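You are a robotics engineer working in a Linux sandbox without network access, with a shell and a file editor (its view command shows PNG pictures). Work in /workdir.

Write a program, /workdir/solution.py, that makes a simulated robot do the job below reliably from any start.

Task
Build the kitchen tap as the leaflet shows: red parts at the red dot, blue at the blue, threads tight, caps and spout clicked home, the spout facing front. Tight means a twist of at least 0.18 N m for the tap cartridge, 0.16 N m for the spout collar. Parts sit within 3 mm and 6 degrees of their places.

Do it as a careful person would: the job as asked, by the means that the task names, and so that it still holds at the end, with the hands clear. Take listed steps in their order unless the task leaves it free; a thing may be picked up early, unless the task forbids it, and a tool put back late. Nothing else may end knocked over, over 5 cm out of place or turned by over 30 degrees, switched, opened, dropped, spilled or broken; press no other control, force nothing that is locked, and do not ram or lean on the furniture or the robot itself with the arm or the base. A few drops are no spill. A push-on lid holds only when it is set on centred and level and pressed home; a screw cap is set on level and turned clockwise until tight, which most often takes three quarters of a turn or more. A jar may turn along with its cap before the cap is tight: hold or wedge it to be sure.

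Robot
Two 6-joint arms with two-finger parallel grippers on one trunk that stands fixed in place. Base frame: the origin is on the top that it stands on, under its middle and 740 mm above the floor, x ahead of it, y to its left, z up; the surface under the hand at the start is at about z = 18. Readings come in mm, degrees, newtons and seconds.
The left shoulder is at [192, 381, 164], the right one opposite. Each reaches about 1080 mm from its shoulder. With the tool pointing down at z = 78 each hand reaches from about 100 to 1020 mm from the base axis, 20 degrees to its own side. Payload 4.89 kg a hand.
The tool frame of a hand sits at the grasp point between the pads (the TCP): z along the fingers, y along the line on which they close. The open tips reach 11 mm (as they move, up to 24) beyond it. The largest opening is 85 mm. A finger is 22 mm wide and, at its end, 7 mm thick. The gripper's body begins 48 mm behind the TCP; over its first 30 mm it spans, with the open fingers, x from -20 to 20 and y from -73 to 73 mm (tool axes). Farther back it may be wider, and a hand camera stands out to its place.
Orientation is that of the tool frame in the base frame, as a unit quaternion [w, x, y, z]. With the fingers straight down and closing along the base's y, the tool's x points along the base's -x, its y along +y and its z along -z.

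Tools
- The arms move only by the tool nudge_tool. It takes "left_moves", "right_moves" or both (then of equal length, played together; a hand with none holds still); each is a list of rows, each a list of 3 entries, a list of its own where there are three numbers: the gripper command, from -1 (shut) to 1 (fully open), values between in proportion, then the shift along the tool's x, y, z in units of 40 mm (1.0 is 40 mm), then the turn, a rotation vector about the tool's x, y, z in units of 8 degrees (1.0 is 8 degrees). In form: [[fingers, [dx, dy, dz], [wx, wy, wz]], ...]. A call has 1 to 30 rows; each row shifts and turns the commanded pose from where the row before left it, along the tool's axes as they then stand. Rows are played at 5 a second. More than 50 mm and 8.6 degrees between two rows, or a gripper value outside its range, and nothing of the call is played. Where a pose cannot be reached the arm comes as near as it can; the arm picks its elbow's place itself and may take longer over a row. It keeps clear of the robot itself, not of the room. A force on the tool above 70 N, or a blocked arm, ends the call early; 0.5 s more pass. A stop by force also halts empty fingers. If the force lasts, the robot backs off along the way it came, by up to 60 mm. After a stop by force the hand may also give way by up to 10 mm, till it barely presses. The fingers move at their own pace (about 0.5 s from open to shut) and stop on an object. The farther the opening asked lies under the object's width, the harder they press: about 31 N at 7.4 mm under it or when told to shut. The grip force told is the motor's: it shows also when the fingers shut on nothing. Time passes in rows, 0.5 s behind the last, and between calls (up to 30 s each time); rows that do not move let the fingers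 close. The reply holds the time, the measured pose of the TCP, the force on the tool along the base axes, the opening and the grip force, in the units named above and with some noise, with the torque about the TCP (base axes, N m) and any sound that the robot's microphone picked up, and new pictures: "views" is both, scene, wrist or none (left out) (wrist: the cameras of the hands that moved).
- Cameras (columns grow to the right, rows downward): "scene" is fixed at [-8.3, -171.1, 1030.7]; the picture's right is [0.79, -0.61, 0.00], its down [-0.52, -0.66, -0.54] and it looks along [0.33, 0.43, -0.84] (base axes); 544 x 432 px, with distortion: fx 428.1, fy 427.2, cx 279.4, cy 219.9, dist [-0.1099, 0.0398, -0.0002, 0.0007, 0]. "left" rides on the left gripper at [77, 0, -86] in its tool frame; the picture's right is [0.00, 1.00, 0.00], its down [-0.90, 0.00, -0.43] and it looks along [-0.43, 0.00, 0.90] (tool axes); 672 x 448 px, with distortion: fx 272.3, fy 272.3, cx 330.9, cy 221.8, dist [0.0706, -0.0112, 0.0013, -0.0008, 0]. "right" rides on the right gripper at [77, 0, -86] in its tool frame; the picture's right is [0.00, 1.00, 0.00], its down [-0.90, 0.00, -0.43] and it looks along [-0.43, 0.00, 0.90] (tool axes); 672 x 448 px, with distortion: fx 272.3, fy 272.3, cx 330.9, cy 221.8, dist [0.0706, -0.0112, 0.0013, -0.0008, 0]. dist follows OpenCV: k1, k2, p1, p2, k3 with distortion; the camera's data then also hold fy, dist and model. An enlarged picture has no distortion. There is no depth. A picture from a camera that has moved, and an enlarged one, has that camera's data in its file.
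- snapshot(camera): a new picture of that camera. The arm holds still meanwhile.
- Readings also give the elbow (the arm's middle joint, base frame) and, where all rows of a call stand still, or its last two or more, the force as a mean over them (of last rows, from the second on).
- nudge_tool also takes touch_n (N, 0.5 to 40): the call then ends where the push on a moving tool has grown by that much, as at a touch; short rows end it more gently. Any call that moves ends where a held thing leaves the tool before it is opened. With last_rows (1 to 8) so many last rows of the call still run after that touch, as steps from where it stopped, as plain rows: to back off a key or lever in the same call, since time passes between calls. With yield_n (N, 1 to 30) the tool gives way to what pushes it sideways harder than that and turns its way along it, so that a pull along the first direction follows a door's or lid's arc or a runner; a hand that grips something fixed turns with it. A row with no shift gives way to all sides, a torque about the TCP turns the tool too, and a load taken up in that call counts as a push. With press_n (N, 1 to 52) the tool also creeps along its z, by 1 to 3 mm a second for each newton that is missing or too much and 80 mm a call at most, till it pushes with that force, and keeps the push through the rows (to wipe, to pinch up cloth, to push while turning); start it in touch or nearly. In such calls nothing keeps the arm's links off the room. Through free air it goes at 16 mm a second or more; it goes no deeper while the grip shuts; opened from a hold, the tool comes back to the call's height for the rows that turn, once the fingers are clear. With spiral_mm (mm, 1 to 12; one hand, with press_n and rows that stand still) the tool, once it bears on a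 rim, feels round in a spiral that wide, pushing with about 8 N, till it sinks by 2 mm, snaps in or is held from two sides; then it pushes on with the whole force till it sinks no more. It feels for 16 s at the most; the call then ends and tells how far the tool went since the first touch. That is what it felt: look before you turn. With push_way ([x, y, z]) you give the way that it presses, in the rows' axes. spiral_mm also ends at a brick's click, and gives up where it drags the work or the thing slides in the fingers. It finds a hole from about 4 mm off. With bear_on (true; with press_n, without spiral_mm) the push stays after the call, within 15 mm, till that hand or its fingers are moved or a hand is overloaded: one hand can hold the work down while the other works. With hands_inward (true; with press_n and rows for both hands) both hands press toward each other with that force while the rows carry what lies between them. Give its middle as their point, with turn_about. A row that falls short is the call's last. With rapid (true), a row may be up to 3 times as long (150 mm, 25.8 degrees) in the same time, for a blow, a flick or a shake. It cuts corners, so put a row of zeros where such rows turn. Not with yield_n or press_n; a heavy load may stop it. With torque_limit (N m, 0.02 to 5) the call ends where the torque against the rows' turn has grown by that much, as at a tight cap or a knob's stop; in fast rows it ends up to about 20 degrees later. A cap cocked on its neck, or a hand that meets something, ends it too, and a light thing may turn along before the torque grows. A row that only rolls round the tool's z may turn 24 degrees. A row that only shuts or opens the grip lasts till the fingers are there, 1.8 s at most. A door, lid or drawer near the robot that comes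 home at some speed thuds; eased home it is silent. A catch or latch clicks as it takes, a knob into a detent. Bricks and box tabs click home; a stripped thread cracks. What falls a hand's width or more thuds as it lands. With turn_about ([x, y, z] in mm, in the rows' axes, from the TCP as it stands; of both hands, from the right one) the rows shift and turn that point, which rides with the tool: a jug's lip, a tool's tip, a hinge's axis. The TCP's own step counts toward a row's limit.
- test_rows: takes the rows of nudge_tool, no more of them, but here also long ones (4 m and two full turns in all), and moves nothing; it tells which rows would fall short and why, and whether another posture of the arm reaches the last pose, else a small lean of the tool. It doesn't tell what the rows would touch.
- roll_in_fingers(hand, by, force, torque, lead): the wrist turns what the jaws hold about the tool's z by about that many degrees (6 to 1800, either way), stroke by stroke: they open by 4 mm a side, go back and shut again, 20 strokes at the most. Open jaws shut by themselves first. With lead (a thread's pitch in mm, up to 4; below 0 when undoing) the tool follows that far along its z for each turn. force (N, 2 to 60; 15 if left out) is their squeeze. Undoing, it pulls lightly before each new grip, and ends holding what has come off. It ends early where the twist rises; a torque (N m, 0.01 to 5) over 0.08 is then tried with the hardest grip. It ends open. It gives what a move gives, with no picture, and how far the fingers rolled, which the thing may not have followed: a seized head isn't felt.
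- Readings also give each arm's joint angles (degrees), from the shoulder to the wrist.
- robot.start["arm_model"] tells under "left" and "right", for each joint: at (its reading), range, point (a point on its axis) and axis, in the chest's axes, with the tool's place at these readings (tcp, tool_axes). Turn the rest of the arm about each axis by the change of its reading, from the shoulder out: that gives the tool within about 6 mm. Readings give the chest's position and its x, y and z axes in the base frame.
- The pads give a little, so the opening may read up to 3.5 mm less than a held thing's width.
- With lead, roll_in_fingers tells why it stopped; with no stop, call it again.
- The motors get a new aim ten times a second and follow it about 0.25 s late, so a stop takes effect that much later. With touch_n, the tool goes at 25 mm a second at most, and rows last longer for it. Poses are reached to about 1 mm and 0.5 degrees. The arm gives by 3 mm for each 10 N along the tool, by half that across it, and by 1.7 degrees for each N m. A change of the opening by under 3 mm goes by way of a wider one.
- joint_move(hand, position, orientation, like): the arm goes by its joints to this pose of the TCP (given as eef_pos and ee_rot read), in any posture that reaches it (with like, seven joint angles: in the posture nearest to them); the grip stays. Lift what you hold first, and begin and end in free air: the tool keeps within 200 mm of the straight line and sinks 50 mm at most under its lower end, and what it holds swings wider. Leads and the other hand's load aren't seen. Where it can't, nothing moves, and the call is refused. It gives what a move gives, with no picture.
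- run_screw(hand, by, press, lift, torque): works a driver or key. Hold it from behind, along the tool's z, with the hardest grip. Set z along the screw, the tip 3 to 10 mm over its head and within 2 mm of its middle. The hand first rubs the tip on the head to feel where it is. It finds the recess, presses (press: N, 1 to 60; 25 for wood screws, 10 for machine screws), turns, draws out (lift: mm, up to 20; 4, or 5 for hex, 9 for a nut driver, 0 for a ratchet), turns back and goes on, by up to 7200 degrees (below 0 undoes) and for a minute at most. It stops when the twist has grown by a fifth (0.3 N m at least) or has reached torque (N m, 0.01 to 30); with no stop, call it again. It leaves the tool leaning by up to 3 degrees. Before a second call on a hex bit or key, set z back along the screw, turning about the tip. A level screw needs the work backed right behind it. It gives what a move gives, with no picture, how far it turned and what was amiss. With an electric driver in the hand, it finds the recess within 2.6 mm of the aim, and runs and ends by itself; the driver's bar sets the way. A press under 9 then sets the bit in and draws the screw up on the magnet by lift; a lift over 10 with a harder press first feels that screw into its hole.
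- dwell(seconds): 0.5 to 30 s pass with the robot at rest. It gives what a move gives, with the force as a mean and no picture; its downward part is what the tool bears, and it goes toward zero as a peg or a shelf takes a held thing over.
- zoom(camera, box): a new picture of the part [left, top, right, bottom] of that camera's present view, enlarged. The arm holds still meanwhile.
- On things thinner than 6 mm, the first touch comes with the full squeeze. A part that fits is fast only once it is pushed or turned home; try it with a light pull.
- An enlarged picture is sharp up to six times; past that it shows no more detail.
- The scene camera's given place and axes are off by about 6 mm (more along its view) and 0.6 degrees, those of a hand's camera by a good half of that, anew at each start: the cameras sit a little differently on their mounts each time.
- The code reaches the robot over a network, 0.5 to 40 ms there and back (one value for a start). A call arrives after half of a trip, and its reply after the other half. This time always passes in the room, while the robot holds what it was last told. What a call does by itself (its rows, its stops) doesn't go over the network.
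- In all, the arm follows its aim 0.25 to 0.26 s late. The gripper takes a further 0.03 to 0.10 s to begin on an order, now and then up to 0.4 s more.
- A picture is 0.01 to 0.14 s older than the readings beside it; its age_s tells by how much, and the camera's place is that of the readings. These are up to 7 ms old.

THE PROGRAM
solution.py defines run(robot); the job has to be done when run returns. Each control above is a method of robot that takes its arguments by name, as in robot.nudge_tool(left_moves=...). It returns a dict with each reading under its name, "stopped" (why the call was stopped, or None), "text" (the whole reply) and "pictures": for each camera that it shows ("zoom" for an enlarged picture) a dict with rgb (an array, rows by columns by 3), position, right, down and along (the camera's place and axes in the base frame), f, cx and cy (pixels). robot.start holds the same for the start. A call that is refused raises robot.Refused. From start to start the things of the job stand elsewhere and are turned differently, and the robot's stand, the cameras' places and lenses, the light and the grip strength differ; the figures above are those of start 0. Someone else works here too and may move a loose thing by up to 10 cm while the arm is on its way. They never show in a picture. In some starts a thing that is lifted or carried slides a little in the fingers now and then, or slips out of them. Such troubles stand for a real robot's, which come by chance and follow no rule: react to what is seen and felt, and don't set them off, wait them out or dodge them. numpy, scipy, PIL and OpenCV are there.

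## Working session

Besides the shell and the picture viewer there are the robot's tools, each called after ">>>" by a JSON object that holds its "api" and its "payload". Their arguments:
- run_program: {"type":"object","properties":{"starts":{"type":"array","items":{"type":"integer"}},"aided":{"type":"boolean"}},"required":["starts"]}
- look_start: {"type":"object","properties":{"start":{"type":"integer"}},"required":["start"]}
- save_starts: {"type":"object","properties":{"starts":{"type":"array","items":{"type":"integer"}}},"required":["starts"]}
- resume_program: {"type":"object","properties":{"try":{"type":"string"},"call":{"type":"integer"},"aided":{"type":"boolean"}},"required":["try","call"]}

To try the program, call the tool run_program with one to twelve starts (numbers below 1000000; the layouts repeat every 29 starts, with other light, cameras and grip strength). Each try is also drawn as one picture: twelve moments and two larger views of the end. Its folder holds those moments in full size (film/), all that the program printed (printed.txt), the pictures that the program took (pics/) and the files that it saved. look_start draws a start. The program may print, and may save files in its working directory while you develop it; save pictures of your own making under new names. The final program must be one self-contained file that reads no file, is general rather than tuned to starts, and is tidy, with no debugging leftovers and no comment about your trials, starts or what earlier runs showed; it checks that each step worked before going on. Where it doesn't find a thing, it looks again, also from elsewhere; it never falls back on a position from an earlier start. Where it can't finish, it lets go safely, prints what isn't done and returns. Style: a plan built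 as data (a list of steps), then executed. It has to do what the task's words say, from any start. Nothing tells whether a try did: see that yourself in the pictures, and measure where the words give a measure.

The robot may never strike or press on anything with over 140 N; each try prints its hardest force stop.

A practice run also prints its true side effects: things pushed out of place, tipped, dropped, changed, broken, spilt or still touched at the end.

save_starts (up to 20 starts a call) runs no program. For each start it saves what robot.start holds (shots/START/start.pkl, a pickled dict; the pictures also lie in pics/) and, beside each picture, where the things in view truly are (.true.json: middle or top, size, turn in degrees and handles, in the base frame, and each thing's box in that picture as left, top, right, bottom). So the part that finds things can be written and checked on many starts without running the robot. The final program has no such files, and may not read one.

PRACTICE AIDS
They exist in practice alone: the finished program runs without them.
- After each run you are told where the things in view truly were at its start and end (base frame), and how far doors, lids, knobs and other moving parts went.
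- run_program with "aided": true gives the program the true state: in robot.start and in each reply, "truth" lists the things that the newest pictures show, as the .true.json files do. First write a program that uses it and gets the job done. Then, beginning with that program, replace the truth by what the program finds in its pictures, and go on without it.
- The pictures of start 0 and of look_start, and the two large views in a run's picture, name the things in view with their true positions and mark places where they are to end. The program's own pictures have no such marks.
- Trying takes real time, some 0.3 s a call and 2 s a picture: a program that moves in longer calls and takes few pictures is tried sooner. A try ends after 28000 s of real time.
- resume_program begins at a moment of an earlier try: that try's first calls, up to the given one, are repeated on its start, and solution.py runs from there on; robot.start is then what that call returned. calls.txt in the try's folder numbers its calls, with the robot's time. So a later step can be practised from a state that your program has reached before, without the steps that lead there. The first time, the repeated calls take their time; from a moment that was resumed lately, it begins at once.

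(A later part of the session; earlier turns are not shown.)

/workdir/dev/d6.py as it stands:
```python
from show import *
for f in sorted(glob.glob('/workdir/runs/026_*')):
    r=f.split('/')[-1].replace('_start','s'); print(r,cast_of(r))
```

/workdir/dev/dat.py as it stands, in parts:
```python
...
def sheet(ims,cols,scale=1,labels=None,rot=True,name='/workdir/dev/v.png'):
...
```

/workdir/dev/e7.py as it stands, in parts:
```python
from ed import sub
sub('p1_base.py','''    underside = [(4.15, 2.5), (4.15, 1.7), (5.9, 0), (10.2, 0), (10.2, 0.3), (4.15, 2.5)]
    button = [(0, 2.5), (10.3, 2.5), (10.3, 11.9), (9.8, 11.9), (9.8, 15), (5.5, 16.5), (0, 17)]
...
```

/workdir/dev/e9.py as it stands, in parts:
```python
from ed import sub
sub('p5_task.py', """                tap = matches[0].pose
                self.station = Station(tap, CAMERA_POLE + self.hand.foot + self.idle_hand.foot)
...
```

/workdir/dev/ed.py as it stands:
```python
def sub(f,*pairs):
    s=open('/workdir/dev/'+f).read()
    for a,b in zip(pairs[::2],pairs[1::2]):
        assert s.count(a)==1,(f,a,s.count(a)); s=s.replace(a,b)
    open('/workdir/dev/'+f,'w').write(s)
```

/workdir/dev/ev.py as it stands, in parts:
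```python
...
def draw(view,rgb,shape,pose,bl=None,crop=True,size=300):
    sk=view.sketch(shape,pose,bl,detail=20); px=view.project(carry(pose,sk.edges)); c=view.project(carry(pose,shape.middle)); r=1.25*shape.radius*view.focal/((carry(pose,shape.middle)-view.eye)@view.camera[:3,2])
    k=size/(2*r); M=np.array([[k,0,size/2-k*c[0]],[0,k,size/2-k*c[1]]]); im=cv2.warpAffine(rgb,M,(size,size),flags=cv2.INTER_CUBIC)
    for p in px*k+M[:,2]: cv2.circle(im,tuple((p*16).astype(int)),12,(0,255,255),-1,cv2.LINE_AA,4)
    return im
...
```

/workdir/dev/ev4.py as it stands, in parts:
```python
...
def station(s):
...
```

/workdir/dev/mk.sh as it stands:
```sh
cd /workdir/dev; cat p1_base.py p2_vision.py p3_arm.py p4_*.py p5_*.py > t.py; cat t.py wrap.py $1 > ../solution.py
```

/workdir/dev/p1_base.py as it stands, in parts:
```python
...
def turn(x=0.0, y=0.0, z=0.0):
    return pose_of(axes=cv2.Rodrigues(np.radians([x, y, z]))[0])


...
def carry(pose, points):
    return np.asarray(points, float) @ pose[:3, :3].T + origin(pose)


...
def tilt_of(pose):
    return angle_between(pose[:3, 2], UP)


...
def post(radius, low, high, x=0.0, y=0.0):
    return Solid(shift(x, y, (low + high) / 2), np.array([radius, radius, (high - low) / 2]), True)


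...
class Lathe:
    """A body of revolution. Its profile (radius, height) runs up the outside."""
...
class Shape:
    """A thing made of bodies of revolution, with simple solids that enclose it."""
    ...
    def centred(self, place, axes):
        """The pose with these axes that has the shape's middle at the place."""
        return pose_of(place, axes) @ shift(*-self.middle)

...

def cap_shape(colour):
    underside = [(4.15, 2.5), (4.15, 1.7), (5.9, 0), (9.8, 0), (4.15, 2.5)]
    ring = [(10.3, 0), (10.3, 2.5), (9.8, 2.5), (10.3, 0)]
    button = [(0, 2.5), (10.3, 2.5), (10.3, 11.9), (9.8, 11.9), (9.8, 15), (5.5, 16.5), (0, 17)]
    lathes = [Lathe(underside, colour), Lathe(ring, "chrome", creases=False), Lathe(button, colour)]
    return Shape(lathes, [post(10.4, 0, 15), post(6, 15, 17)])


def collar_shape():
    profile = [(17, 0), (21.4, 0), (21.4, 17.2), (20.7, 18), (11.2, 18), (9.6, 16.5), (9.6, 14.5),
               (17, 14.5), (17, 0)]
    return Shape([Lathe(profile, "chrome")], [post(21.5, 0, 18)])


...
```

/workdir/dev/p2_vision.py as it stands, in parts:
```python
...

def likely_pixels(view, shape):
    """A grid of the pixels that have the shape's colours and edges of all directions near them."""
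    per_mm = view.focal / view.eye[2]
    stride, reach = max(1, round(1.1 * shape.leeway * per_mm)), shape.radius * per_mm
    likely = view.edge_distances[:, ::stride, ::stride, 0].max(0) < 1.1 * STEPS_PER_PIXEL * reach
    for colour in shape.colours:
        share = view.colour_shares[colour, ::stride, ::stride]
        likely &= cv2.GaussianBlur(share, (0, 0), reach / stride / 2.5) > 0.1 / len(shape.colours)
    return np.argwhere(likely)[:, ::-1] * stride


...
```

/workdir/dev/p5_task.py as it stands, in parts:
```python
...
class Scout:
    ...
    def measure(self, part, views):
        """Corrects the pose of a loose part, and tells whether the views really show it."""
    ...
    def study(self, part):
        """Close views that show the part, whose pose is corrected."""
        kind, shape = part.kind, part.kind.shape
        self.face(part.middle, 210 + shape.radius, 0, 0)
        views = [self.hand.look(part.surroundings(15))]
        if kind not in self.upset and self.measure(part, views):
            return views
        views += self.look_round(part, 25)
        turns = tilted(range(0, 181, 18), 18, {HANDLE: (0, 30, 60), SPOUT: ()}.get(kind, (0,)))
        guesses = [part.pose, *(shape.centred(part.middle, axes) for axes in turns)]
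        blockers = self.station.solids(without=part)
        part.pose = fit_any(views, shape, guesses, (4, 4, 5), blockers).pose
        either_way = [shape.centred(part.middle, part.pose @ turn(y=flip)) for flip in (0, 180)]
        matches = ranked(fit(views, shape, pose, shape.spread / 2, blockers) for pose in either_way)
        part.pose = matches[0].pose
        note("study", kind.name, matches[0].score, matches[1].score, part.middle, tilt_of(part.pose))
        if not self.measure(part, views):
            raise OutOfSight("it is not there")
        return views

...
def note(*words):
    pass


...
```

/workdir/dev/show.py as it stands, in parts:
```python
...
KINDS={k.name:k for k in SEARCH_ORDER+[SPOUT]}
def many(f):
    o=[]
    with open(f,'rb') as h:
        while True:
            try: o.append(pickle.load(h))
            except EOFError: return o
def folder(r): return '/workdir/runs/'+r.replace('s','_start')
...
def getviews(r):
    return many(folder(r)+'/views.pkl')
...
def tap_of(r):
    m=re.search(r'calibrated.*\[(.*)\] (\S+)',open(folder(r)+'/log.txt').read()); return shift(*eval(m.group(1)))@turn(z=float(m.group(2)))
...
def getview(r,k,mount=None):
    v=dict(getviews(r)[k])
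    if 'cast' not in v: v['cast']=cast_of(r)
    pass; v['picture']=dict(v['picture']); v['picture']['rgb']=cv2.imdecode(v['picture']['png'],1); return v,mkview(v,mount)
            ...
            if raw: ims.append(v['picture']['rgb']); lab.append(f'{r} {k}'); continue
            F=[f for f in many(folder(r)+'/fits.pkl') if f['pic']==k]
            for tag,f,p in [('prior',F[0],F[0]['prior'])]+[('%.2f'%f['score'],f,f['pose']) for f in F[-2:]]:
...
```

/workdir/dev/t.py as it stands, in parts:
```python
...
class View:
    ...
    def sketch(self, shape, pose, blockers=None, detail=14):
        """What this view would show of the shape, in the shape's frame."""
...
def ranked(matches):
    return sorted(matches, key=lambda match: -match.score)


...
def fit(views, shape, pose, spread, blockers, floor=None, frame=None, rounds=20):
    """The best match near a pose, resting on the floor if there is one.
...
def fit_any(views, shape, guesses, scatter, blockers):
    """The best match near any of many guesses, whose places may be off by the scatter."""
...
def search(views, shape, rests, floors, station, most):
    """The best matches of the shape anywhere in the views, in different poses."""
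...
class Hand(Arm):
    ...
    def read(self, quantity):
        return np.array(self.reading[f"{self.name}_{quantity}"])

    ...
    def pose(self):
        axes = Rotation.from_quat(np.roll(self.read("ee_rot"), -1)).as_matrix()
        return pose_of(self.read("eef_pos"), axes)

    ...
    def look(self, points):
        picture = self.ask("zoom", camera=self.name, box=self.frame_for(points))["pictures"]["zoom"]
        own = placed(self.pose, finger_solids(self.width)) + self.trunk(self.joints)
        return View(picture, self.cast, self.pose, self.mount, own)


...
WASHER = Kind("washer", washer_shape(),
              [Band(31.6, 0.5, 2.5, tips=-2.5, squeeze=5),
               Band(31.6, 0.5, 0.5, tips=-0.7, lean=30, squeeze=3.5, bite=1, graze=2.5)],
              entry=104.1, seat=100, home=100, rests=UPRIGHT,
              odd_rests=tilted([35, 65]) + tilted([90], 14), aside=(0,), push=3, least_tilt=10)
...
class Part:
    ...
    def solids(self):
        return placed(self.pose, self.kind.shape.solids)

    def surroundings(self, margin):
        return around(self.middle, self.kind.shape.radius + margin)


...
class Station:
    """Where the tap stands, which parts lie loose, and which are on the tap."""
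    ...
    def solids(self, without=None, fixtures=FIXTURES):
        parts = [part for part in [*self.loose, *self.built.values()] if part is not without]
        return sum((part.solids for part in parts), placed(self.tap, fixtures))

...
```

View /workdir/dev/v.png

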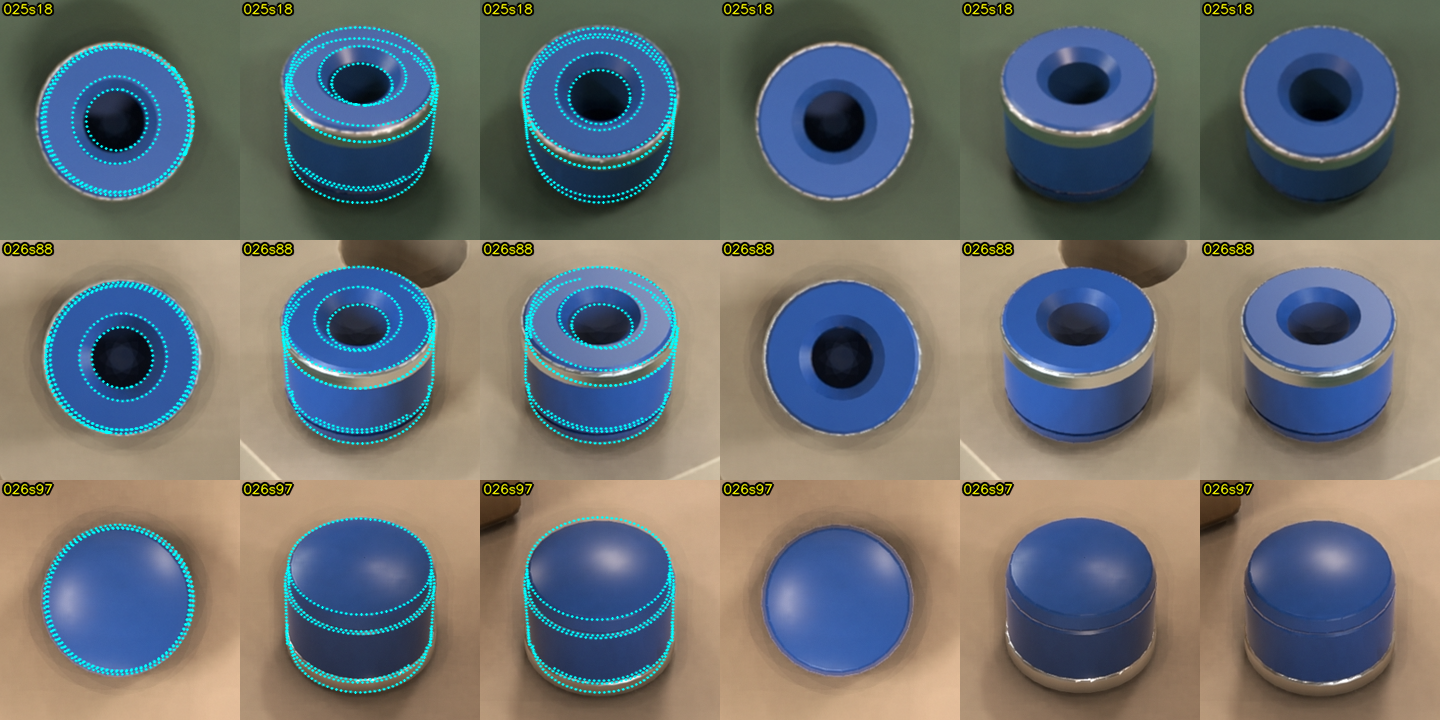

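```bash
cd /workdir/dev; cat > e10.py <<'EOF'
from ed import sub
s=open('p1_base.py').read(); a=s.index('def cap_shape'); b=s.index('def collar_shape')
open('p1_base.py','w').write(s[:a]+'''def cap_shape(colour):
    underside = [(4.15, 2.5), (4.15, 1.7), (5.9, 0), (10.3, 0), (10.4, 0.1)]
    ring = [(10.3, 0), (10.7, 0.5), (10.7, 2.5), (10.3, 2.5)]
    button = [(10.3, 2.5), (10.3, 11.9), (9.8, 11.9), (9.8, 15), (5.5, 16.5), (0, 17)]
    lathes = [Lathe(underside, colour), Lathe(ring, "chrome"), Lathe(button, colour)]
    return Shape(lathes, [post(10.4, 0, 15), post(6, 15, 17)])


'''+s[b:])
EOF
cat > d8.py <<'EOF'
from show import *
def mk(name):
    c='blue'
    if name==0:
        L=[Lathe([(4.15,8),(4.15,1.7),(5.9,0),(10.3,0),(10.3,11.9),(9.8,11.9),(9.8,15),(5.5,16.5),(0,17)],c), Lathe([(10.3,0.4),(10.7,0.4),(10.7,2.5),(10.3,0.4)],'chrome')]
    if name==1:
        L=[Lathe([(4.15,8),(4.15,1.7),(5.9,0),(10.2,0),(10.2,11.9),(9.8,12.6),(9.8,14.6),(5.5,16.3),(0,16.8)],c), Lathe([(10.2,0.4),(10.6,0.4),(10.6,2.5),(10.2,0.4)],'chrome')]
    if name==2:
        L=[Lathe([(4.15,8),(4.15,1.7),(5.9,0),(10.2,0),(10.2,11.9),(9.8,11.9),(9.8,15),(5.5,16.5),(0,17)],c), Lathe([(10.2,0.4),(10.5,0.4),(10.5,2.5),(10.2,0.4)],'chrome')]
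    return Shape(L,[post(10.4,0,15),post(6,15,17)])
ims=[];lab=[]
for r,k,flip in (('025s18',144,180),('026s88',81,180),('026s97',67,0),('025s16',110,0)):
  m=re.search(r'p%d study (\w+ cap) \S+ \S+ (\S+)'%k,open(folder(r)+'/log.txt').read())
  G=[getview(r,q) for q in (k-2,k-1,k)]; Vs=[g[1] for g in G]
  for n in range(3):
    sh=mk(n)
    ms=[fit(Vs,sh,sh.centred(eval(m[2]),turn(y=f)),sh.spread/2,[]) for f in (flip,180-flip)]
    print(r,n,[(round(q.score,2),round(tilt_of(q.pose)),carry(q.pose,sh.middle)[2].round(1),sum(len(V.sketch(sh,q.pose).edges) for V in Vs)) for q in ms])
    if n==0:
      for v,V in G:
        ims.append(draw(V,v['picture']['rgb'],sh,ms[0].pose,[],size=240)); lab.append(r)
sheet(ims,6,1,lab)
EOF
OMP_NUM_THREADS=1 python3 d8.py | sed 's/np.float64//g'; grep -h "study" /workdir/runs/02[456]*/log.txt | awk '{$1="";$2="";$3="";print}' | sort | head -70
```

```text
025s18 0 [((0.89), 178, (8.3), 911), ((0.84), 3, (11.2), 842)]
025s18 1 [((0.88), 179, (8.4), 898), ((0.86), 3, (11.1), 695)]
025s18 2 [((0.88), 177, (8.3), 925), ((0.84), 3, (10.8), 822)]
026s88 0 [((0.9), 179, (34.0), 928), ((0.85), 3, (36.2), 848)]
026s88 1 [((0.91), 179, (34.0), 868), ((0.88), 4, (36.8), 696)]
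026s88 2 [((0.9), 178, (33.9), 913), ((0.85), 3, (36.6), 824)]
026s97 0 [((0.92), 1, (34.6), 816), ((0.7), 176, (31.9), 1000)]
026s97 1 [((0.93), 0, (34.7), 695), ((0.7), 177, (31.9), 927)]
026s97 2 [((0.93), 0, (34.6), 765), ((0.72), 176, (32.0), 984)]
025s16 0 [((0.88), 1, (34.3), 817), ((0.65), 176, (31.5), 1004)]
025s16 1 [((0.88), 1, (34.5), 668), ((0.64), 177, (31.5), 913)]
025s16 2 [((0.88), 1, (34.3), 776), ((0.67), 176, (31.8), 984)]
   study blue cap 0.84 0.49 [115.03,160.86,10.5] 3.75
   study blue cap 0.86 0.72 [329.52,218.1,36.21] 3.84
   study blue cap 0.88 0.59 [237.87,125.37,34.09] 1.51
   study blue cap 0.90 0.56 [235.86,141.25,34.31] 0.61
   study blue cap 0.92 0.57 [399.86,286.7,34.72] 2.34
   study blue cartridge 0.30 0.27 [151.08,351.77,23.26] 52.70
   study blue cartridge 0.32 0.27 [151.87,350.8,18.92] 76.81
   study blue cartridge 0.33 0.22 [148.89,353.78,18.1] 44.49
   study blue cartridge 0.34 0.30 [147.93,354.19,16.22] 34.47
   study blue cartridge 0.34 0.33 [145.44,354.59,14.08] 161.34
   study blue cartridge 0.34 0.33 [145.61,355.42,12.32] 163.37
   study blue cartridge 0.35 0.31 [148.28,353.81,15.43] 22.67
   study blue cartridge 0.71 0.16 [133.34,378.72,12.6] 99.64
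   study blue cartridge 0.76 0.27 [282.22,130.79,60.21] 39.49
   study blue cartridge 0.79 0.28 [123.52,301.12,12.87] 100.09
   study blue cartridge 0.80 0.31 [333.91,142.62,19.34] 72.79
   study blue cartridge 0.80 0.31 [83.32,57.68,38.17] 0.12
   study blue cartridge 0.81 0.27 [123.58,301.21,12.75] 100.14
   study blue cartridge 0.81 0.27 [123.67,300.86,12.82] 100.49
   study blue cartridge 0.81 0.31 [290.24,620.21,64.36] 0.11
   study blue cartridge 0.82 0.36 [202.17,-25.24,38.01] 0.20
   study blue cartridge 0.83 0.27 [133.06,379.28,12.49] 99.22
   study blue cartridge 0.83 0.31 [162.31,218.33,38.03] 0.12
   study collar 0.34 0.27 [-7.72,32.34,28.02] 51.03
   study collar 0.44 0.42 [0.46,23.51,40.61] 137.75
   study collar 0.83 0.77 [365.08,387.94,46.61] 89.69
   study collar 0.88 0.67 [166.19,250.76,8.88] 179.61
   study collar 0.89 0.59 [269.81,331.6,35.03] 0.25
   study collar 0.91 0.61 [450.95,378.25,35.36] 0.36
   study collar 0.91 0.64 [249.03,247.73,34.91] 0.59
   study handle 0.48 0.35 [401.94,466.04,35.45] 124.85
   study handle 0.76 0.71 [171.9,310.41,8.42] 0.68
   study handle 0.79 0.74 [172.11,310.12,8.74] 0.20
   study handle 0.79 0.75 [172.41,310.26,8.51] 0.43
   study handle 0.80 0.74 [222.97,208.04,33.46] 0.16
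   study handle 0.80 0.74 [342.01,44.92,33.44] 179.48
   study handle 0.81 0.75 [443.17,97.57,33.47] 0.18
   study handle 0.83 0.75 [232.95,195.14,33.96] 0.14
   study handle 0.83 0.77 [172.5,310.35,8.24] 0.31
   study handle 0.83 0.77 [221.71,361.35,34.57] 0.22
   study handle 0.85 0.79 [172.07,310.2,8.13] 0.29
   study handle 0.85 0.79 [423.57,628.56,34.2] 0.18
   study handle 0.86 0.81 [172.19,310.15,8.26] 0.24
   study handle 0.87 0.80 [402.88,465.88,33.41] 0.10
   study red cap 0.87 0.84 [57.55,608.76,9.91] 91.07
   study red cap 0.90 0.54 [224.09,354.82,34.93] 0.91
   study red cap 0.91 0.54 [259.14,348.9,34.18] 2.42
   study red cap 0.93 0.59 [328.14,40.02,34.07] 0.77
   study red cartridge 0.78 0.29 [221.76,726.93,12.99] 100.52
   study red cartridge 0.78 0.29 [52.2,740.09,11.8] 100.78
   study red cartridge 0.78 0.30 [175.4,318.48,11.65] 100.08
   study red cartridge 0.79 0.30 [212.48,324.69,64.5] 0.22
   study red cartridge 0.80 0.27 [107.78,214.24,11.17] 100.63
   study red cartridge 0.80 0.33 [212.27,324.85,64.41] 0.22
   study red cartridge 0.80 0.35 [212.35,324.69,64.24] 0.38
   study red cartridge 0.81 0.26 [98.95,211.61,11.28] 100.64
   study red cartridge 0.81 0.30 [175.46,318.41,11.61] 100.24
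   study red cartridge 0.82 0.26 [377.31,545.73,11.44] 100.21
   study red cartridge 0.82 0.34 [372.83,464.72,64.4] 0.20
   study shroud 0.77 0.45 [328.71,389.54,44.46] 87.34
   study shroud 0.80 0.60 [451.46,188.98,39.0] 2.55
   study shroud 0.81 0.56 [355.19,30.68,39.33] 179.18
   study shroud 0.81 0.65 [297.22,20.76,39.32] 1.10
   study shroud 0.82 0.55 [387.92,352.95,39.14] 0.85
   study shroud 0.82 0.62 [448.51,130.97,39.42] 0.26
   study shroud 0.83 0.61 [450.27,292.01,39.53] 1.33
   study shroud 0.86 0.69 [249.65,314.52,39.42] 0.40
   study spout 0.00 0.00 [313.92,-162.5,5.79] 89.92
   study spout 0.09 0.05 [111.21,363.11,-18.49] 141.42
   study spout 0.09 0.05 [267.75,100.12,204.9] 60.36
```

View /workdir/dev/v.png

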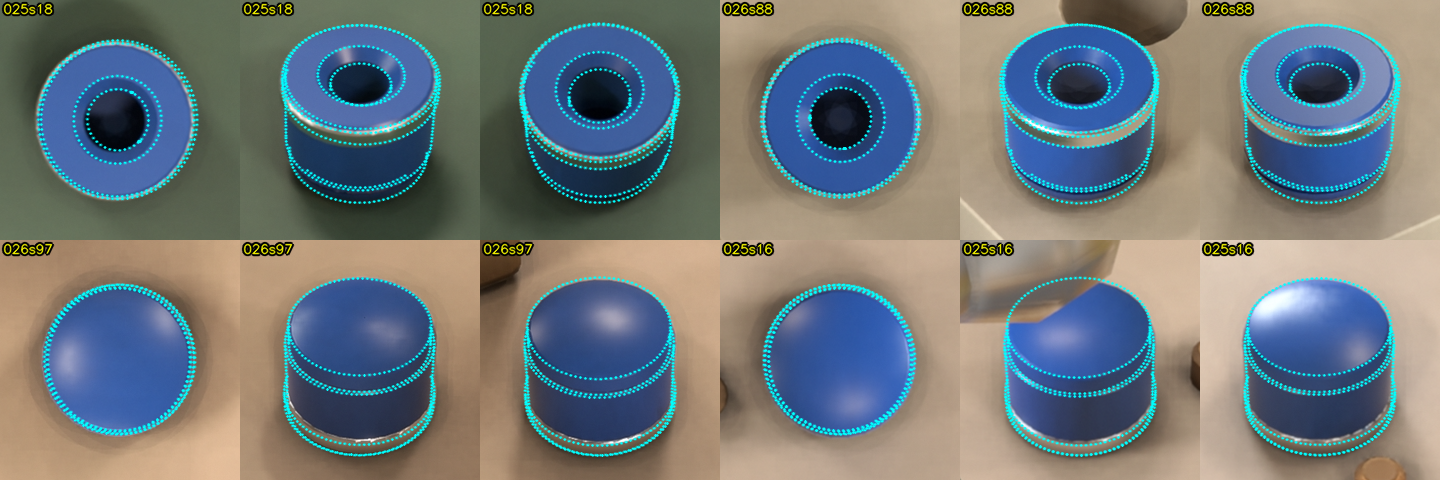

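```bash
cd /workdir/dev; cat > e10.py <<'EOF'
from ed import sub
s=open('p1_base.py').read(); a=s.index('def cap_shape'); b=s.index('def collar_shape')
open('p1_base.py','w').write(s[:a]+'''def cap_shape(colour):
    button = [(4.15, 8), (4.15, 1.7), (5.9, 0), (10.2, 0), (10.2, 11.9), (9.8, 12.6), (9.8, 14.6),
              (5.5, 16.3), (0, 16.8)]
    ring = [(10.2, 0.4), (10.6, 0.4), (10.6, 2.5), (10.2, 0.4)]
    return Shape([Lathe(button, colour), Lathe(ring, "chrome")],
                 [post(10.4, 0, 15), post(6, 15, 17)])


'''+s[b:])
sub('p2_vision.py', '''def likely_pixels(view, shape):''', '''def fit_either_way(views, shape, pose, blockers):
    """The match near the pose or near its upside-down twin, whichever explains more edges."""
    def evidence(match):
        edges = sum(len(view.sketch(shape, match.pose, blockers).edges) for view in views)
        return edges * match.score ** 4

    twins = [shape.centred(carry(pose, shape.middle), pose @ turn(y=flip)) for flip in (0, 180)]
    return max((fit(views, shape, twin, shape.spread / 2, blockers) for twin in twins), key=evidence)


def likely_pixels(view, shape):''')
EOF
python3 e10.py; sh mk.sh; cat > d9.py <<'EOF'
from show import *
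for f in sorted(glob.glob('/workdir/runs/026_*'))[int(sys.argv[1])::2]+sorted(glob.glob('/workdir/runs/02[45]_*'))[int(sys.argv[1])::2]:
    r=f.split('/')[-1].replace('_start','s'); L=open(f+'/log.txt').read().split('\n'); F=many(f+'/fits.pkl'); o=[]
    try: bl=Station(tap_of(r)).solids()
    except: continue
    for i,l in enumerate(L):
        m=re.match(r'\d+ \d+ p(\d+) (measure|study) (\w+ cap|shroud|handle|collar) (\S+)',l)
        if not m or float(m[4])<.66: continue
        k=int(m[1]); ff=[q for q in F if q['pic']==k and q['kind']==m[3]][-1]
        if m[2]=='measure' and (ff['nviews']!=1 or r[:3]!='026'): continue
        Vs=[getview(r,q)[1] for q in range(k-ff['nviews']+1,k+1)]; sh=KINDS[m[3]].shape
        ms=[fit(Vs,sh,sh.centred(carry(ff['pose'],sh.middle),ff['pose']@turn(y=a)),sh.spread/2,bl) for a in (0,180)]
        n=[sum(len(V.sketch(sh,q.pose,bl).edges) for V in Vs) for q in ms]
        print(m[3].split()[-1],len(Vs),'%.2f'%(n[0]*ms[0].score**4/(n[1]*ms[1].score**4+1e-9)),r,k,'%.0f %.2f %.2f'%(tilt_of(ms[0].pose),ms[0].score,ms[1].score),*n,flush=True)
    getviews.cache_clear()
EOF
export OMP_NUM_THREADS=1; (python3 d9.py 0 > o1.txt &  python3 d9.py 1 > o2.txt; wait); sort o1.txt o2.txt
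```

```text
cap 1 2.77 026s88 64 2 0.95 0.70 232 282
cap 1 2.77 026s89 52 2 0.95 0.71 234 280
cap 1 3.01 026s88 69 3 0.93 0.68 231 270
cap 1 3.06 026s108 62 4 0.93 0.69 263 284
cap 1 3.08 026s97 57 3 0.94 0.69 253 284
cap 1 3.18 026s115 67 3 0.96 0.70 263 285
cap 1 3.18 026s96 52 3 0.95 0.70 252 271
cap 1 3.20 026s93 62 3 0.95 0.69 261 282
cap 1 3.21 026s95 57 3 0.95 0.69 259 289
cap 1 3.34 026s96 57 3 0.95 0.69 258 278
cap 1 3.36 026s98 53 2 0.95 0.69 252 274
cap 1 3.37 026s93 68 2 0.94 0.68 252 279
cap 1 3.56 026s103 53 4 0.96 0.69 263 277
cap 1 3.66 026s99 69 3 0.96 0.67 232 269
cap 1 3.78 026s115 72 3 0.95 0.67 260 279
cap 1 3.84 026s89 57 0 0.97 0.69 263 269
cap 1 3.96 026s97 52 3 0.94 0.66 253 261
cap 1 4.10 026s95 52 3 0.97 0.67 252 260
cap 1 4.12 026s112 57 4 0.96 0.66 262 277
cap 1 4.45 026s103 59 3 0.96 0.66 262 260
cap 1 4.66 026s99 64 3 0.96 0.66 253 243
cap 1 5.25 026s98 58 1 0.93 0.59 226 262
cap 1 7.67 026s112 52 3 0.96 0.61 263 214
cap 1 8.29 026s108 68 3 0.95 0.59 261 214
cap 3 0.67 025s18 144 3 0.85 0.88 699 890
cap 3 0.67 026s88 81 4 0.88 0.92 697 869
cap 3 1.60 025s27 94 91 0.86 0.77 749 732
cap 3 2.04 025s27 99 0 0.92 0.71 676 940
cap 3 2.43 025s16 110 2 0.87 0.64 664 932
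cap 3 2.46 025s27 115 0 0.91 0.67 670 937
cap 3 2.51 025s16 95 1 0.91 0.67 671 938
cap 3 2.69 025s18 129 0 0.91 0.66 676 900
cap 3 2.76 026s97 67 1 0.93 0.68 682 874
collar 1 10.02 026s97 72 2 0.96 0.57 272 210
collar 1 10.79 026s99 74 2 0.97 0.57 272 207
collar 1 11.21 026s89 62 1 0.99 0.58 272 208
collar 1 11.44 026s103 64 1 0.98 0.57 272 210
collar 1 3.81 026s93 78 89 0.82 0.67 218 131
collar 1 7.92 026s115 78 1 0.95 0.60 272 209
collar 1 8.81 026s96 62 1 0.97 0.60 272 211
collar 1 9.08 026s108 73 1 0.94 0.58 272 210
collar 1 9.38 026s95 62 1 0.97 0.59 272 209
collar 1 9.81 026s112 62 2 0.97 0.58 272 208
collar 1 9.88 026s98 64 2 0.96 0.58 272 210
collar 3 1.79 024s7 27 89 0.83 0.77 690 516
collar 3 2.24 024s7 22 180 0.88 0.67 632 862
collar 3 5.58 024s0 22 0 0.90 0.64 861 631
collar 3 5.82 026s93 99 0 0.87 0.61 827 612
collar 3 6.94 024s1 22 0 0.91 0.61 864 633
handle 1 1.06 026s93 47 0 0.88 0.89 174 159
handle 1 1.13 026s89 47 1 0.87 0.87 174 157
handle 1 1.13 026s98 48 1 0.87 0.87 174 158
handle 1 1.14 026s103 48 0 0.89 0.89 174 159
handle 1 1.14 026s108 57 0 0.85 0.87 174 145
handle 1 1.14 026s96 47 1 0.87 0.88 174 145
handle 1 1.14 026s99 54 0 0.86 0.86 174 159
handle 1 1.18 026s95 42 0 0.93 0.92 174 158
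handle 1 1.18 026s96 42 1 0.92 0.91 174 158
handle 1 1.19 026s95 47 0 0.88 0.86 174 158
handle 1 1.20 026s115 62 0 0.91 0.89 174 158
handle 1 1.21 026s103 42 0 0.86 0.84 174 157
handle 1 1.21 026s99 59 0 0.89 0.89 174 145
handle 1 1.22 026s89 42 1 0.85 0.83 174 158
handle 1 1.23 026s115 57 1 0.93 0.92 187 159
handle 1 1.24 026s98 43 1 0.92 0.90 174 157
handle 1 1.25 026s112 42 0 0.90 0.88 174 153
handle 1 1.26 026s108 52 0 0.88 0.86 174 153
handle 1 1.27 026s88 42 3 0.88 0.86 204 172
handle 1 1.30 026s97 47 3 0.86 0.87 203 152
handle 1 1.34 026s93 42 0 0.91 0.88 174 145
handle 1 1.43 026s97 42 17 0.85 0.82 199 164
handle 1 1.55 026s112 47 3 0.87 0.84 205 154
handle 3 1.27 025s27 67 180 0.81 0.73 485 553
handle 3 1.44 025s18 75 0 0.79 0.75 559 465
handle 3 1.51 025s18 84 0 0.85 0.80 558 466
handle 3 1.52 025s16 80 0 0.79 0.74 561 480
handle 3 1.55 025s18 102 0 0.86 0.81 557 453
handle 3 1.55 025s18 120 0 0.83 0.78 560 449
handle 3 1.60 025s18 93 0 0.79 0.74 562 466
handle 3 1.62 025s18 111 0 0.76 0.71 562 450
handle 3 1.64 026s88 52 0 0.85 0.79 574 471
handle 3 1.67 025s16 73 0 0.80 0.74 574 477
handle 3 1.68 026s93 57 0 0.83 0.76 574 486
handle 3 1.81 026s88 59 0 0.82 0.74 571 484
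handle 3 1.83 025s27 79 0 0.87 0.79 561 460
shroud 1 1.41 026s89 37 0 0.92 0.74 124 210
shroud 1 1.58 026s108 37 0 0.94 0.96 124 72
shroud 1 1.73 026s103 37 0 0.89 0.74 124 151
shroud 1 2.16 026s88 32 0 0.99 0.93 124 72
shroud 1 2.36 026s112 32 0 0.98 0.74 124 163
shroud 1 2.43 026s95 37 0 0.98 0.75 124 149
shroud 1 2.50 026s103 32 0 0.96 0.71 124 165
shroud 1 2.51 026s112 37 0 0.97 0.74 128 149
shroud 1 2.51 026s98 38 0 0.98 0.74 124 151
shroud 1 2.57 026s93 37 0 0.93 0.69 124 153
shroud 1 2.59 026s98 33 0 0.94 0.69 124 165
shroud 1 2.62 026s99 32 0 0.99 0.73 124 165
shroud 1 2.74 026s115 52 1 0.97 0.70 124 165
shroud 1 2.89 026s89 32 0 0.96 0.70 124 151
shroud 1 2.91 026s96 32 0 0.98 0.70 124 165
shroud 1 2.92 026s93 32 0 0.99 0.87 124 72
shroud 1 2.94 026s88 37 1 0.94 0.68 124 151
shroud 1 3.03 026s115 47 1 0.96 0.66 124 188
shroud 1 3.05 026s97 32 0 0.99 0.71 124 153
shroud 1 3.07 026s108 32 0 0.97 0.70 124 149
shroud 1 3.10 026s97 37 0 0.99 0.70 124 163
shroud 1 3.11 026s96 37 0 0.98 0.71 124 151
shroud 1 4.24 026s95 32 9 0.96 0.62 149 208
shroud 3 2.75 026s108 47 1 0.82 0.63 408 419
shroud 3 3.45 025s16 58 1 0.82 0.60 409 403
shroud 3 3.57 025s27 47 2 0.81 0.59 410 395
shroud 3 4.46 025s16 51 0 0.82 0.56 399 404
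shroud 3 5.01 025s18 47 179 0.81 0.56 469 408
shroud 3 5.12 026s99 49 2 0.84 0.59 413 323
shroud 3 5.52 026s99 42 0 0.85 0.59 413 322
shroud 3 7.84 025s18 54 88 0.75 0.45 377 374
```

```bash
cd /workdir/dev; cat > e11.py <<'EOF'
from ed import sub
sub('p5_task.py', '''        views = [self.hand.look(part.surroundings(15))]
        if kind not in self.upset and self.measure(part, views):
            return views
''', '''        views, blockers = [self.hand.look(part.surroundings(15))], self.station.solids(without=part)
        if kind not in self.upset and self.measure(part, views):
            axis = fit_either_way(views, shape, part.pose, blockers).pose[:3, 2]
            if kind is WASHER or axis @ part.pose[:3, 2] > 0:
                return views
''', '''        blockers = self.station.solids(without=part)
        part.pose = fit_any(views, shape, guesses, (4, 4, 5), blockers).pose
        either_way = [shape.centred(part.middle, part.pose @ turn(y=flip)) for flip in (0, 180)]
        matches = ranked(fit(views, shape, pose, shape.spread / 2, blockers) for pose in either_way)
        part.pose = matches[0].pose
        note("study", kind.name, matches[0].score, matches[1].score, part.middle, tilt_of(part.pose))
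''', '''        rough = fit_any(views, shape, guesses, (4, 4, 5), blockers)
        part.pose = fit_either_way(views, shape, rough.pose, blockers).pose
        note("study", kind.name, rough.score, tilt_of(rough.pose), part.middle, tilt_of(part.pose))
''')
EOF
python3 e11.py; sh mk.sh; for s in 93 97; do sed -n '/fit the spout/,$p' /workdir/runs/026_start$s/log.txt | cut -c1-170 | head -50; echo; done; ls /workdir/runs/026_start93
```

```text
494 1168 p103 == fit the spout at the middle port
497 1175 p104 measure spout 0.39 [503.03,-4.55,116.65] 3.04 None
500 1180 p105   from -100.00 45.00 [46.6,36.2,48.3,72.5,105.3,128.6]
503 1184 p106   from 180.00 45.00 [44.1,-2.5,105.5,117.1,103.7,42.8]
503 1184 p106 study spout 0.68 0.14 [506.41,-10.37,117.25] 2.20
503 1184 p106 measure spout 0.68 [506.41,-10.31,117.24] 2.20 None
503 1184 p106 grasp 13.45 21 34.00 2.30 0.00 True
506 1191 p107 measure spout 0.66 [506.39,-10.32,117.31] 2.24 None
506 1191 p107 grasp 11.45 21 34.00 2.30 0.00 True
513 1200 p107 closed 20.60 21 [-0.25,-0.5,-0.19] [-0.7,-0.1,0.7] 22.1
517 1209 p108 in hand spout 0.26 [-0.03,-0.11,0.03] 0.25 [0.0,-0.22,1.66] 0.33 [13.93,-0.12,16.31] 2.92
517 1209 p108   chose firm
517 1209 p108 TROUBLE it is not to be seen between the fingers
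517 1209 p108 == fit the spout at the middle port
521 1213 p109 in hand spout 0.29 [0.48,0.03,-0.36] 0.27 [-0.03,-0.21,1.72] 0.38 [0.77,0.7,-10.54] 2.50
521 1213 p109   chose loose
524 1216 p110 in hand spout 0.31 [0.24,0.08,-0.22] 0.29 [-0.03,0.06,-0.55] 0.44 [3.83,0.33,-2.86] 6.55
524 1216 p110   chose loose
527 1219 p111 in hand spout 0.42 [-0.2,0.87,0.12] 0.45 [0.01,0.55,-7.64] 0.47 [-0.37,0.64,-8.18] 1.73
527 1219 p111   chose sunk
530 1222 p112 in hand spout 0.42 [-0.23,0.11,0.15] 0.42 [0.0,0.1,-0.53] 0.47 [-12.35,-1.4,-8.96] 2.97
530 1222 p112   chose loose
533 1225 p113 in hand spout 0.43 [0.24,0.1,-0.19] 0.44 [-0.01,-0.07,-0.28] 0.45 [-2.3,0.16,-8.25] 1.01
533 1225 p113   chose loose
536 1228 p114 in hand spout 0.44 [-0.35,-0.4,0.27] 0.44 [0.06,-0.37,0.58] 0.46 [-3.85,-0.92,1.15] 1.45
536 1228 p114   chose loose
538 1230 p114 ['heard: thud']
538 1230 p114 TROUBLE stopped in row 4 (left hand): the held thing left the tool; the commanded pose is now the measured one
538 1230 p114 == fit the spout at the middle port
542 1234 p115   from 20.00 45.00 [-3.1,-8.2,91.0,64.2,84.2,-163.9]
546 1244 p116   from -60.00 45.00 [31.9,-1.2,85.1,66.3,98.9,153.4]
546 1244 p116 examine spout 0.20 [0.87,-12.17,-3.91] [-6.01,-4.58,32.57]
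549 1264 p117 spout 0.20 77.13
560 1278 p122   from 100.00 45.00 [-25.1,-13.7,124.0,105.2,71.3,-105.6]
563 1283 p123   from -140.00 45.00 [30.6,-10.4,124.4,120.4,108.4,69.7]
563 1283 p123 stem [476.44,251.83,43.99] 0.59 [464.88,238.37,54.08] [-0.59,-0.32,0.74]
563 1283 p123   suspect spout 0.54 [389.21,174.71,74.62] 43.14
569 1321 p125   from -40.00 45.00 [25.5,17.3,80.7,78.9,94.3,166.5]
572 1325 p126   from -120.00 45.00 [46.6,-2.2,106.2,98.0,108.6,107.8]
572 1325 p126 study spout 0.38 0.10 [390.26,173.16,66.52] 46.87
572 1325 p126 measure spout 0.40 [387.71,175.6,66.49] 47.09 None
575 1335 p127 spout 0.18 77.33
586 1352 p132   from 100.00 45.00 [57.5,0.1,118.7,137.2,83.0,-21.0]
589 1357 p133   from 20.00 45.00 [47.0,27.0,77.1,96.5,72.1,-113.9]
589 1357 p133 stem [219.52,-233.7,22.39] 0.57 [236.18,-221.12,15.15] [1.0,0.0,0.0]
589 1357 p133   suspect spout 0.48 [323.22,-161.63,12.02] 89.92
595 1381 p135   from -0.00 45.00 [40.4,37.1,61.3,83.4,77.2,-141.1]
598 1385 p136   from 80.00 45.00 [34.7,2.4,115.7,126.8,72.5,-63.8]
598 1385 p136 study spout 0.00 0.00 [313.92,-162.5,5.79] 89.92
598 1385 p136 measure spout 0.00 [313.92,-162.5,5.79] 89.92 None

434 978 p76 == fit the spout at the middle port
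437 984 p77 measure spout 0.83 [506.57,189.45,119.47] 2.19 None
437 984 p77 grasp 13.41 21 34.00 2.30 0.00 True
440 988 p78 measure spout 0.73 [506.01,189.73,118.2] 2.36 None
440 988 p78 grasp 11.42 21 34.00 2.30 0.00 True
447 996 p78 closed 21.10 21 [0.26,-0.09,0.0] [-0.1,0.9,0.5] 16.8
452 1008 p79 in hand spout 0.25 [-0.13,-0.35,0.15] 0.26 [0.0,-0.36,0.22] 0.42 [18.8,-1.85,-35.15] 6.35
452 1008 p79   chose loose
455 1010 p80 in hand spout 0.38 [0.26,-0.08,-0.21] 0.39 [0.02,-0.3,-6.22] 0.49 [-4.76,-1.57,-15.4] 4.77
455 1010 p80   chose loose
458 1013 p81 in hand spout 0.43 [-0.29,0.09,0.19] 0.45 [0.01,-0.39,-3.17] 0.51 [-9.45,-0.83,-7.98] 0.21
458 1013 p81   chose loose
461 1016 p82 in hand spout 0.46 [-0.09,-0.09,0.07] 0.47 [-0.02,-0.21,-0.17] 0.49 [-5.49,-0.78,-5.39] 0.80
461 1016 p82   chose firm
463 1019 p82 over [-0.28,0.17,36.9] 10.58
464 1024 p82 pressed -43.10 False [0.0,0.7,-2.1]
465 1025 p82 ['heard: thud']
474 1036 p82 closed 12.20 21 [-0.0,0.03,0.32] [0.4,-0.9,0.5] 0.0
474 1036 p82 TROUBLE the fingers did not close on it
474 1036 p82 == fit the spout at the middle port
478 1041 p83   from 20.00 45.00 [-29.7,-10.6,100.5,70.8,93.4,171.1]
481 1045 p84   from -60.00 45.00 [4.5,-20.7,109.6,77.6,106.1,126.5]
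481 1045 p84 examine spout 0.22 [5.86,-9.68,24.42] [1.45,-3.03,19.54]
484 1063 p85 spout 0.21 78.77
495 1075 p90 spout 0.22 75.83
506 1091 p95   from 100.00 45.00 [34.5,-31.4,140.0,122.5,76.1,-43.6]
509 1094 p96   from 20.00 45.00 [32.5,5.7,105.5,99.0,74.5,-128.9]
509 1094 p96 stem [219.37,-32.62,22.37] 0.54 [239.82,-22.07,14.22] [1.0,0.01,0.02]
509 1094 p96   suspect spout 0.46 [325.4,38.42,14.3] 90.29
515 1118 p98   from -0.00 45.00 [26.7,17.2,91.4,91.2,81.5,-154.4]
518 1122 p99   from 80.00 45.00 [8.6,-18.3,131.4,112.6,70.5,-91.3]
518 1122 p99 study spout 0.30 0.10 [328.7,39.67,23.55] 87.55
518 1122 p99 measure spout 0.29 [328.7,39.64,25.08] 87.81 None
521 1130 p100 spout 0.20 78.22
529 1138 p104 TROUBLE no spout is to be seen
529 1138 p104 == fit the spout at the middle port
533 1143 p105   from 80.00 45.00 [-62.4,-22.1,102.1,61.0,84.2,-163.1]
537 1152 p106   from 0.00 45.00 [-20.4,-9.9,93.4,65.2,96.5,160.8]
537 1152 p106 examine spout 0.27 [13.1,-2.33,-20.08] [-2.65,-5.44,19.51]
541 1170 p107 spout 0.20 76.01
552 1184 p112   from 80.00 45.00 [-48.7,-13.7,121.5,90.8,79.9,-150.0]
556 1194 p113   from -40.00 45.00 [1.7,0.1,109.7,94.3,101.9,143.5]
556 1194 p113 stem [349.85,442.31,111.64] 0.30 [352.97,432.24,114.95] [0.51,-0.76,0.41]
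556 1194 p113   suspect spout 0.28 [350.75,362.24,188.12] 67.15
562 1237 p115   from -20.00 45.00 [-0.5,-0.6,85.7,66.9,96.7,160.7]
565 1240 p116   from -100.00 45.00 [23.9,-21.2,105.4,79.5,108.9,104.9]
565 1240 p116 study spout 0.16 0.16 [356.46,379.49,208.25] 55.53
565 1240 p116 measure spout 0.15 [352.46,382.32,208.31] 54.55 None
568 1251 p117 spout 0.21 77.28
579 1268 p122   from 100.00 45.00 [34.8,-31.7,139.6,122.2,76.1,-43.1]

calls.txt
film
film.png
fits.pkl
log.txt
pics
printed.txt
solution.py
trace.txt
views.pkl
```

```bash
cd /workdir/dev; export OMP_NUM_THREADS=1; python3 show.py raw 026s93:118,120,122,123,125,126 026s97:86,88,83; sed -n '/fit the spout/,$p' /workdir/runs/026_start97/log.txt | cut -c1-170 | sed -n '50,90p'
```

```text
579 1268 p122   from 100.00 45.00 [34.8,-31.7,139.6,122.2,76.1,-43.1]
582 1271 p123   from 20.00 45.00 [32.7,5.5,104.8,98.1,74.5,-128.8]
582 1271 p123 stem [219.55,-33.51,22.87] 0.51 [239.34,-21.08,15.92] [1.0,0.01,0.01]
582 1271 p123   suspect spout 0.51 [326.2,38.27,8.55] 89.88
588 1298 p125   from -0.00 45.00 [26.6,17.5,91.3,91.3,81.3,-154.5]
591 1302 p126   from 80.00 45.00 [8.6,-18.0,131.3,112.8,70.1,-91.4]
591 1302 p126 study spout 0.39 0.13 [325.23,39.53,18.47] 90.47
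591 1302 p126 measure spout 0.37 [321.49,39.23,17.51] 90.39 0.00
594 1311 p127 spout 0.22 78.50
602 1318 p131 TROUBLE no spout is to be seen
602 1318 p131 == fit the spout at the middle port
606 1324 p132   from 80.00 45.00 [-62.4,-22.3,102.3,61.2,84.0,-163.0]
610 1334 p133   from 0.00 45.00 [-20.2,-9.6,93.2,65.0,96.6,161.0]
610 1334 p133 examine spout 0.28 [11.79,-2.57,-20.35] [-2.96,-5.38,19.13]
614 1354 p134 spout 0.22 78.28
625 1366 p139 spout 0.22 79.09
636 1382 p144   from 100.00 45.00 [34.6,-31.3,139.7,122.6,76.0,-43.4]
639 1385 p145   from 20.00 45.00 [32.6,5.8,104.7,98.3,74.3,-128.8]
639 1385 p145 stem [219.46,-33.88,22.08] 0.56 [235.19,-20.94,16.07] [1.0,0.01,0.01]
639 1385 p145   suspect spout 0.54 [326.06,38.45,7.53] 90.02
645 1409 p147   from -0.00 45.00 [26.6,17.7,91.4,91.5,81.4,-154.5]
648 1413 p148   from 80.00 45.00 [8.6,-17.6,131.4,113.2,70.2,-91.3]
648 1413 p148 study spout 0.37 0.07 [323.79,37.68,8.17] 87.84
648 1413 p148 measure spout 0.24 [321.85,37.97,8.07] 87.29 None
651 1421 p149 spout 0.21 78.95
659 1428 p153 TROUBLE no spout is to be seen
```

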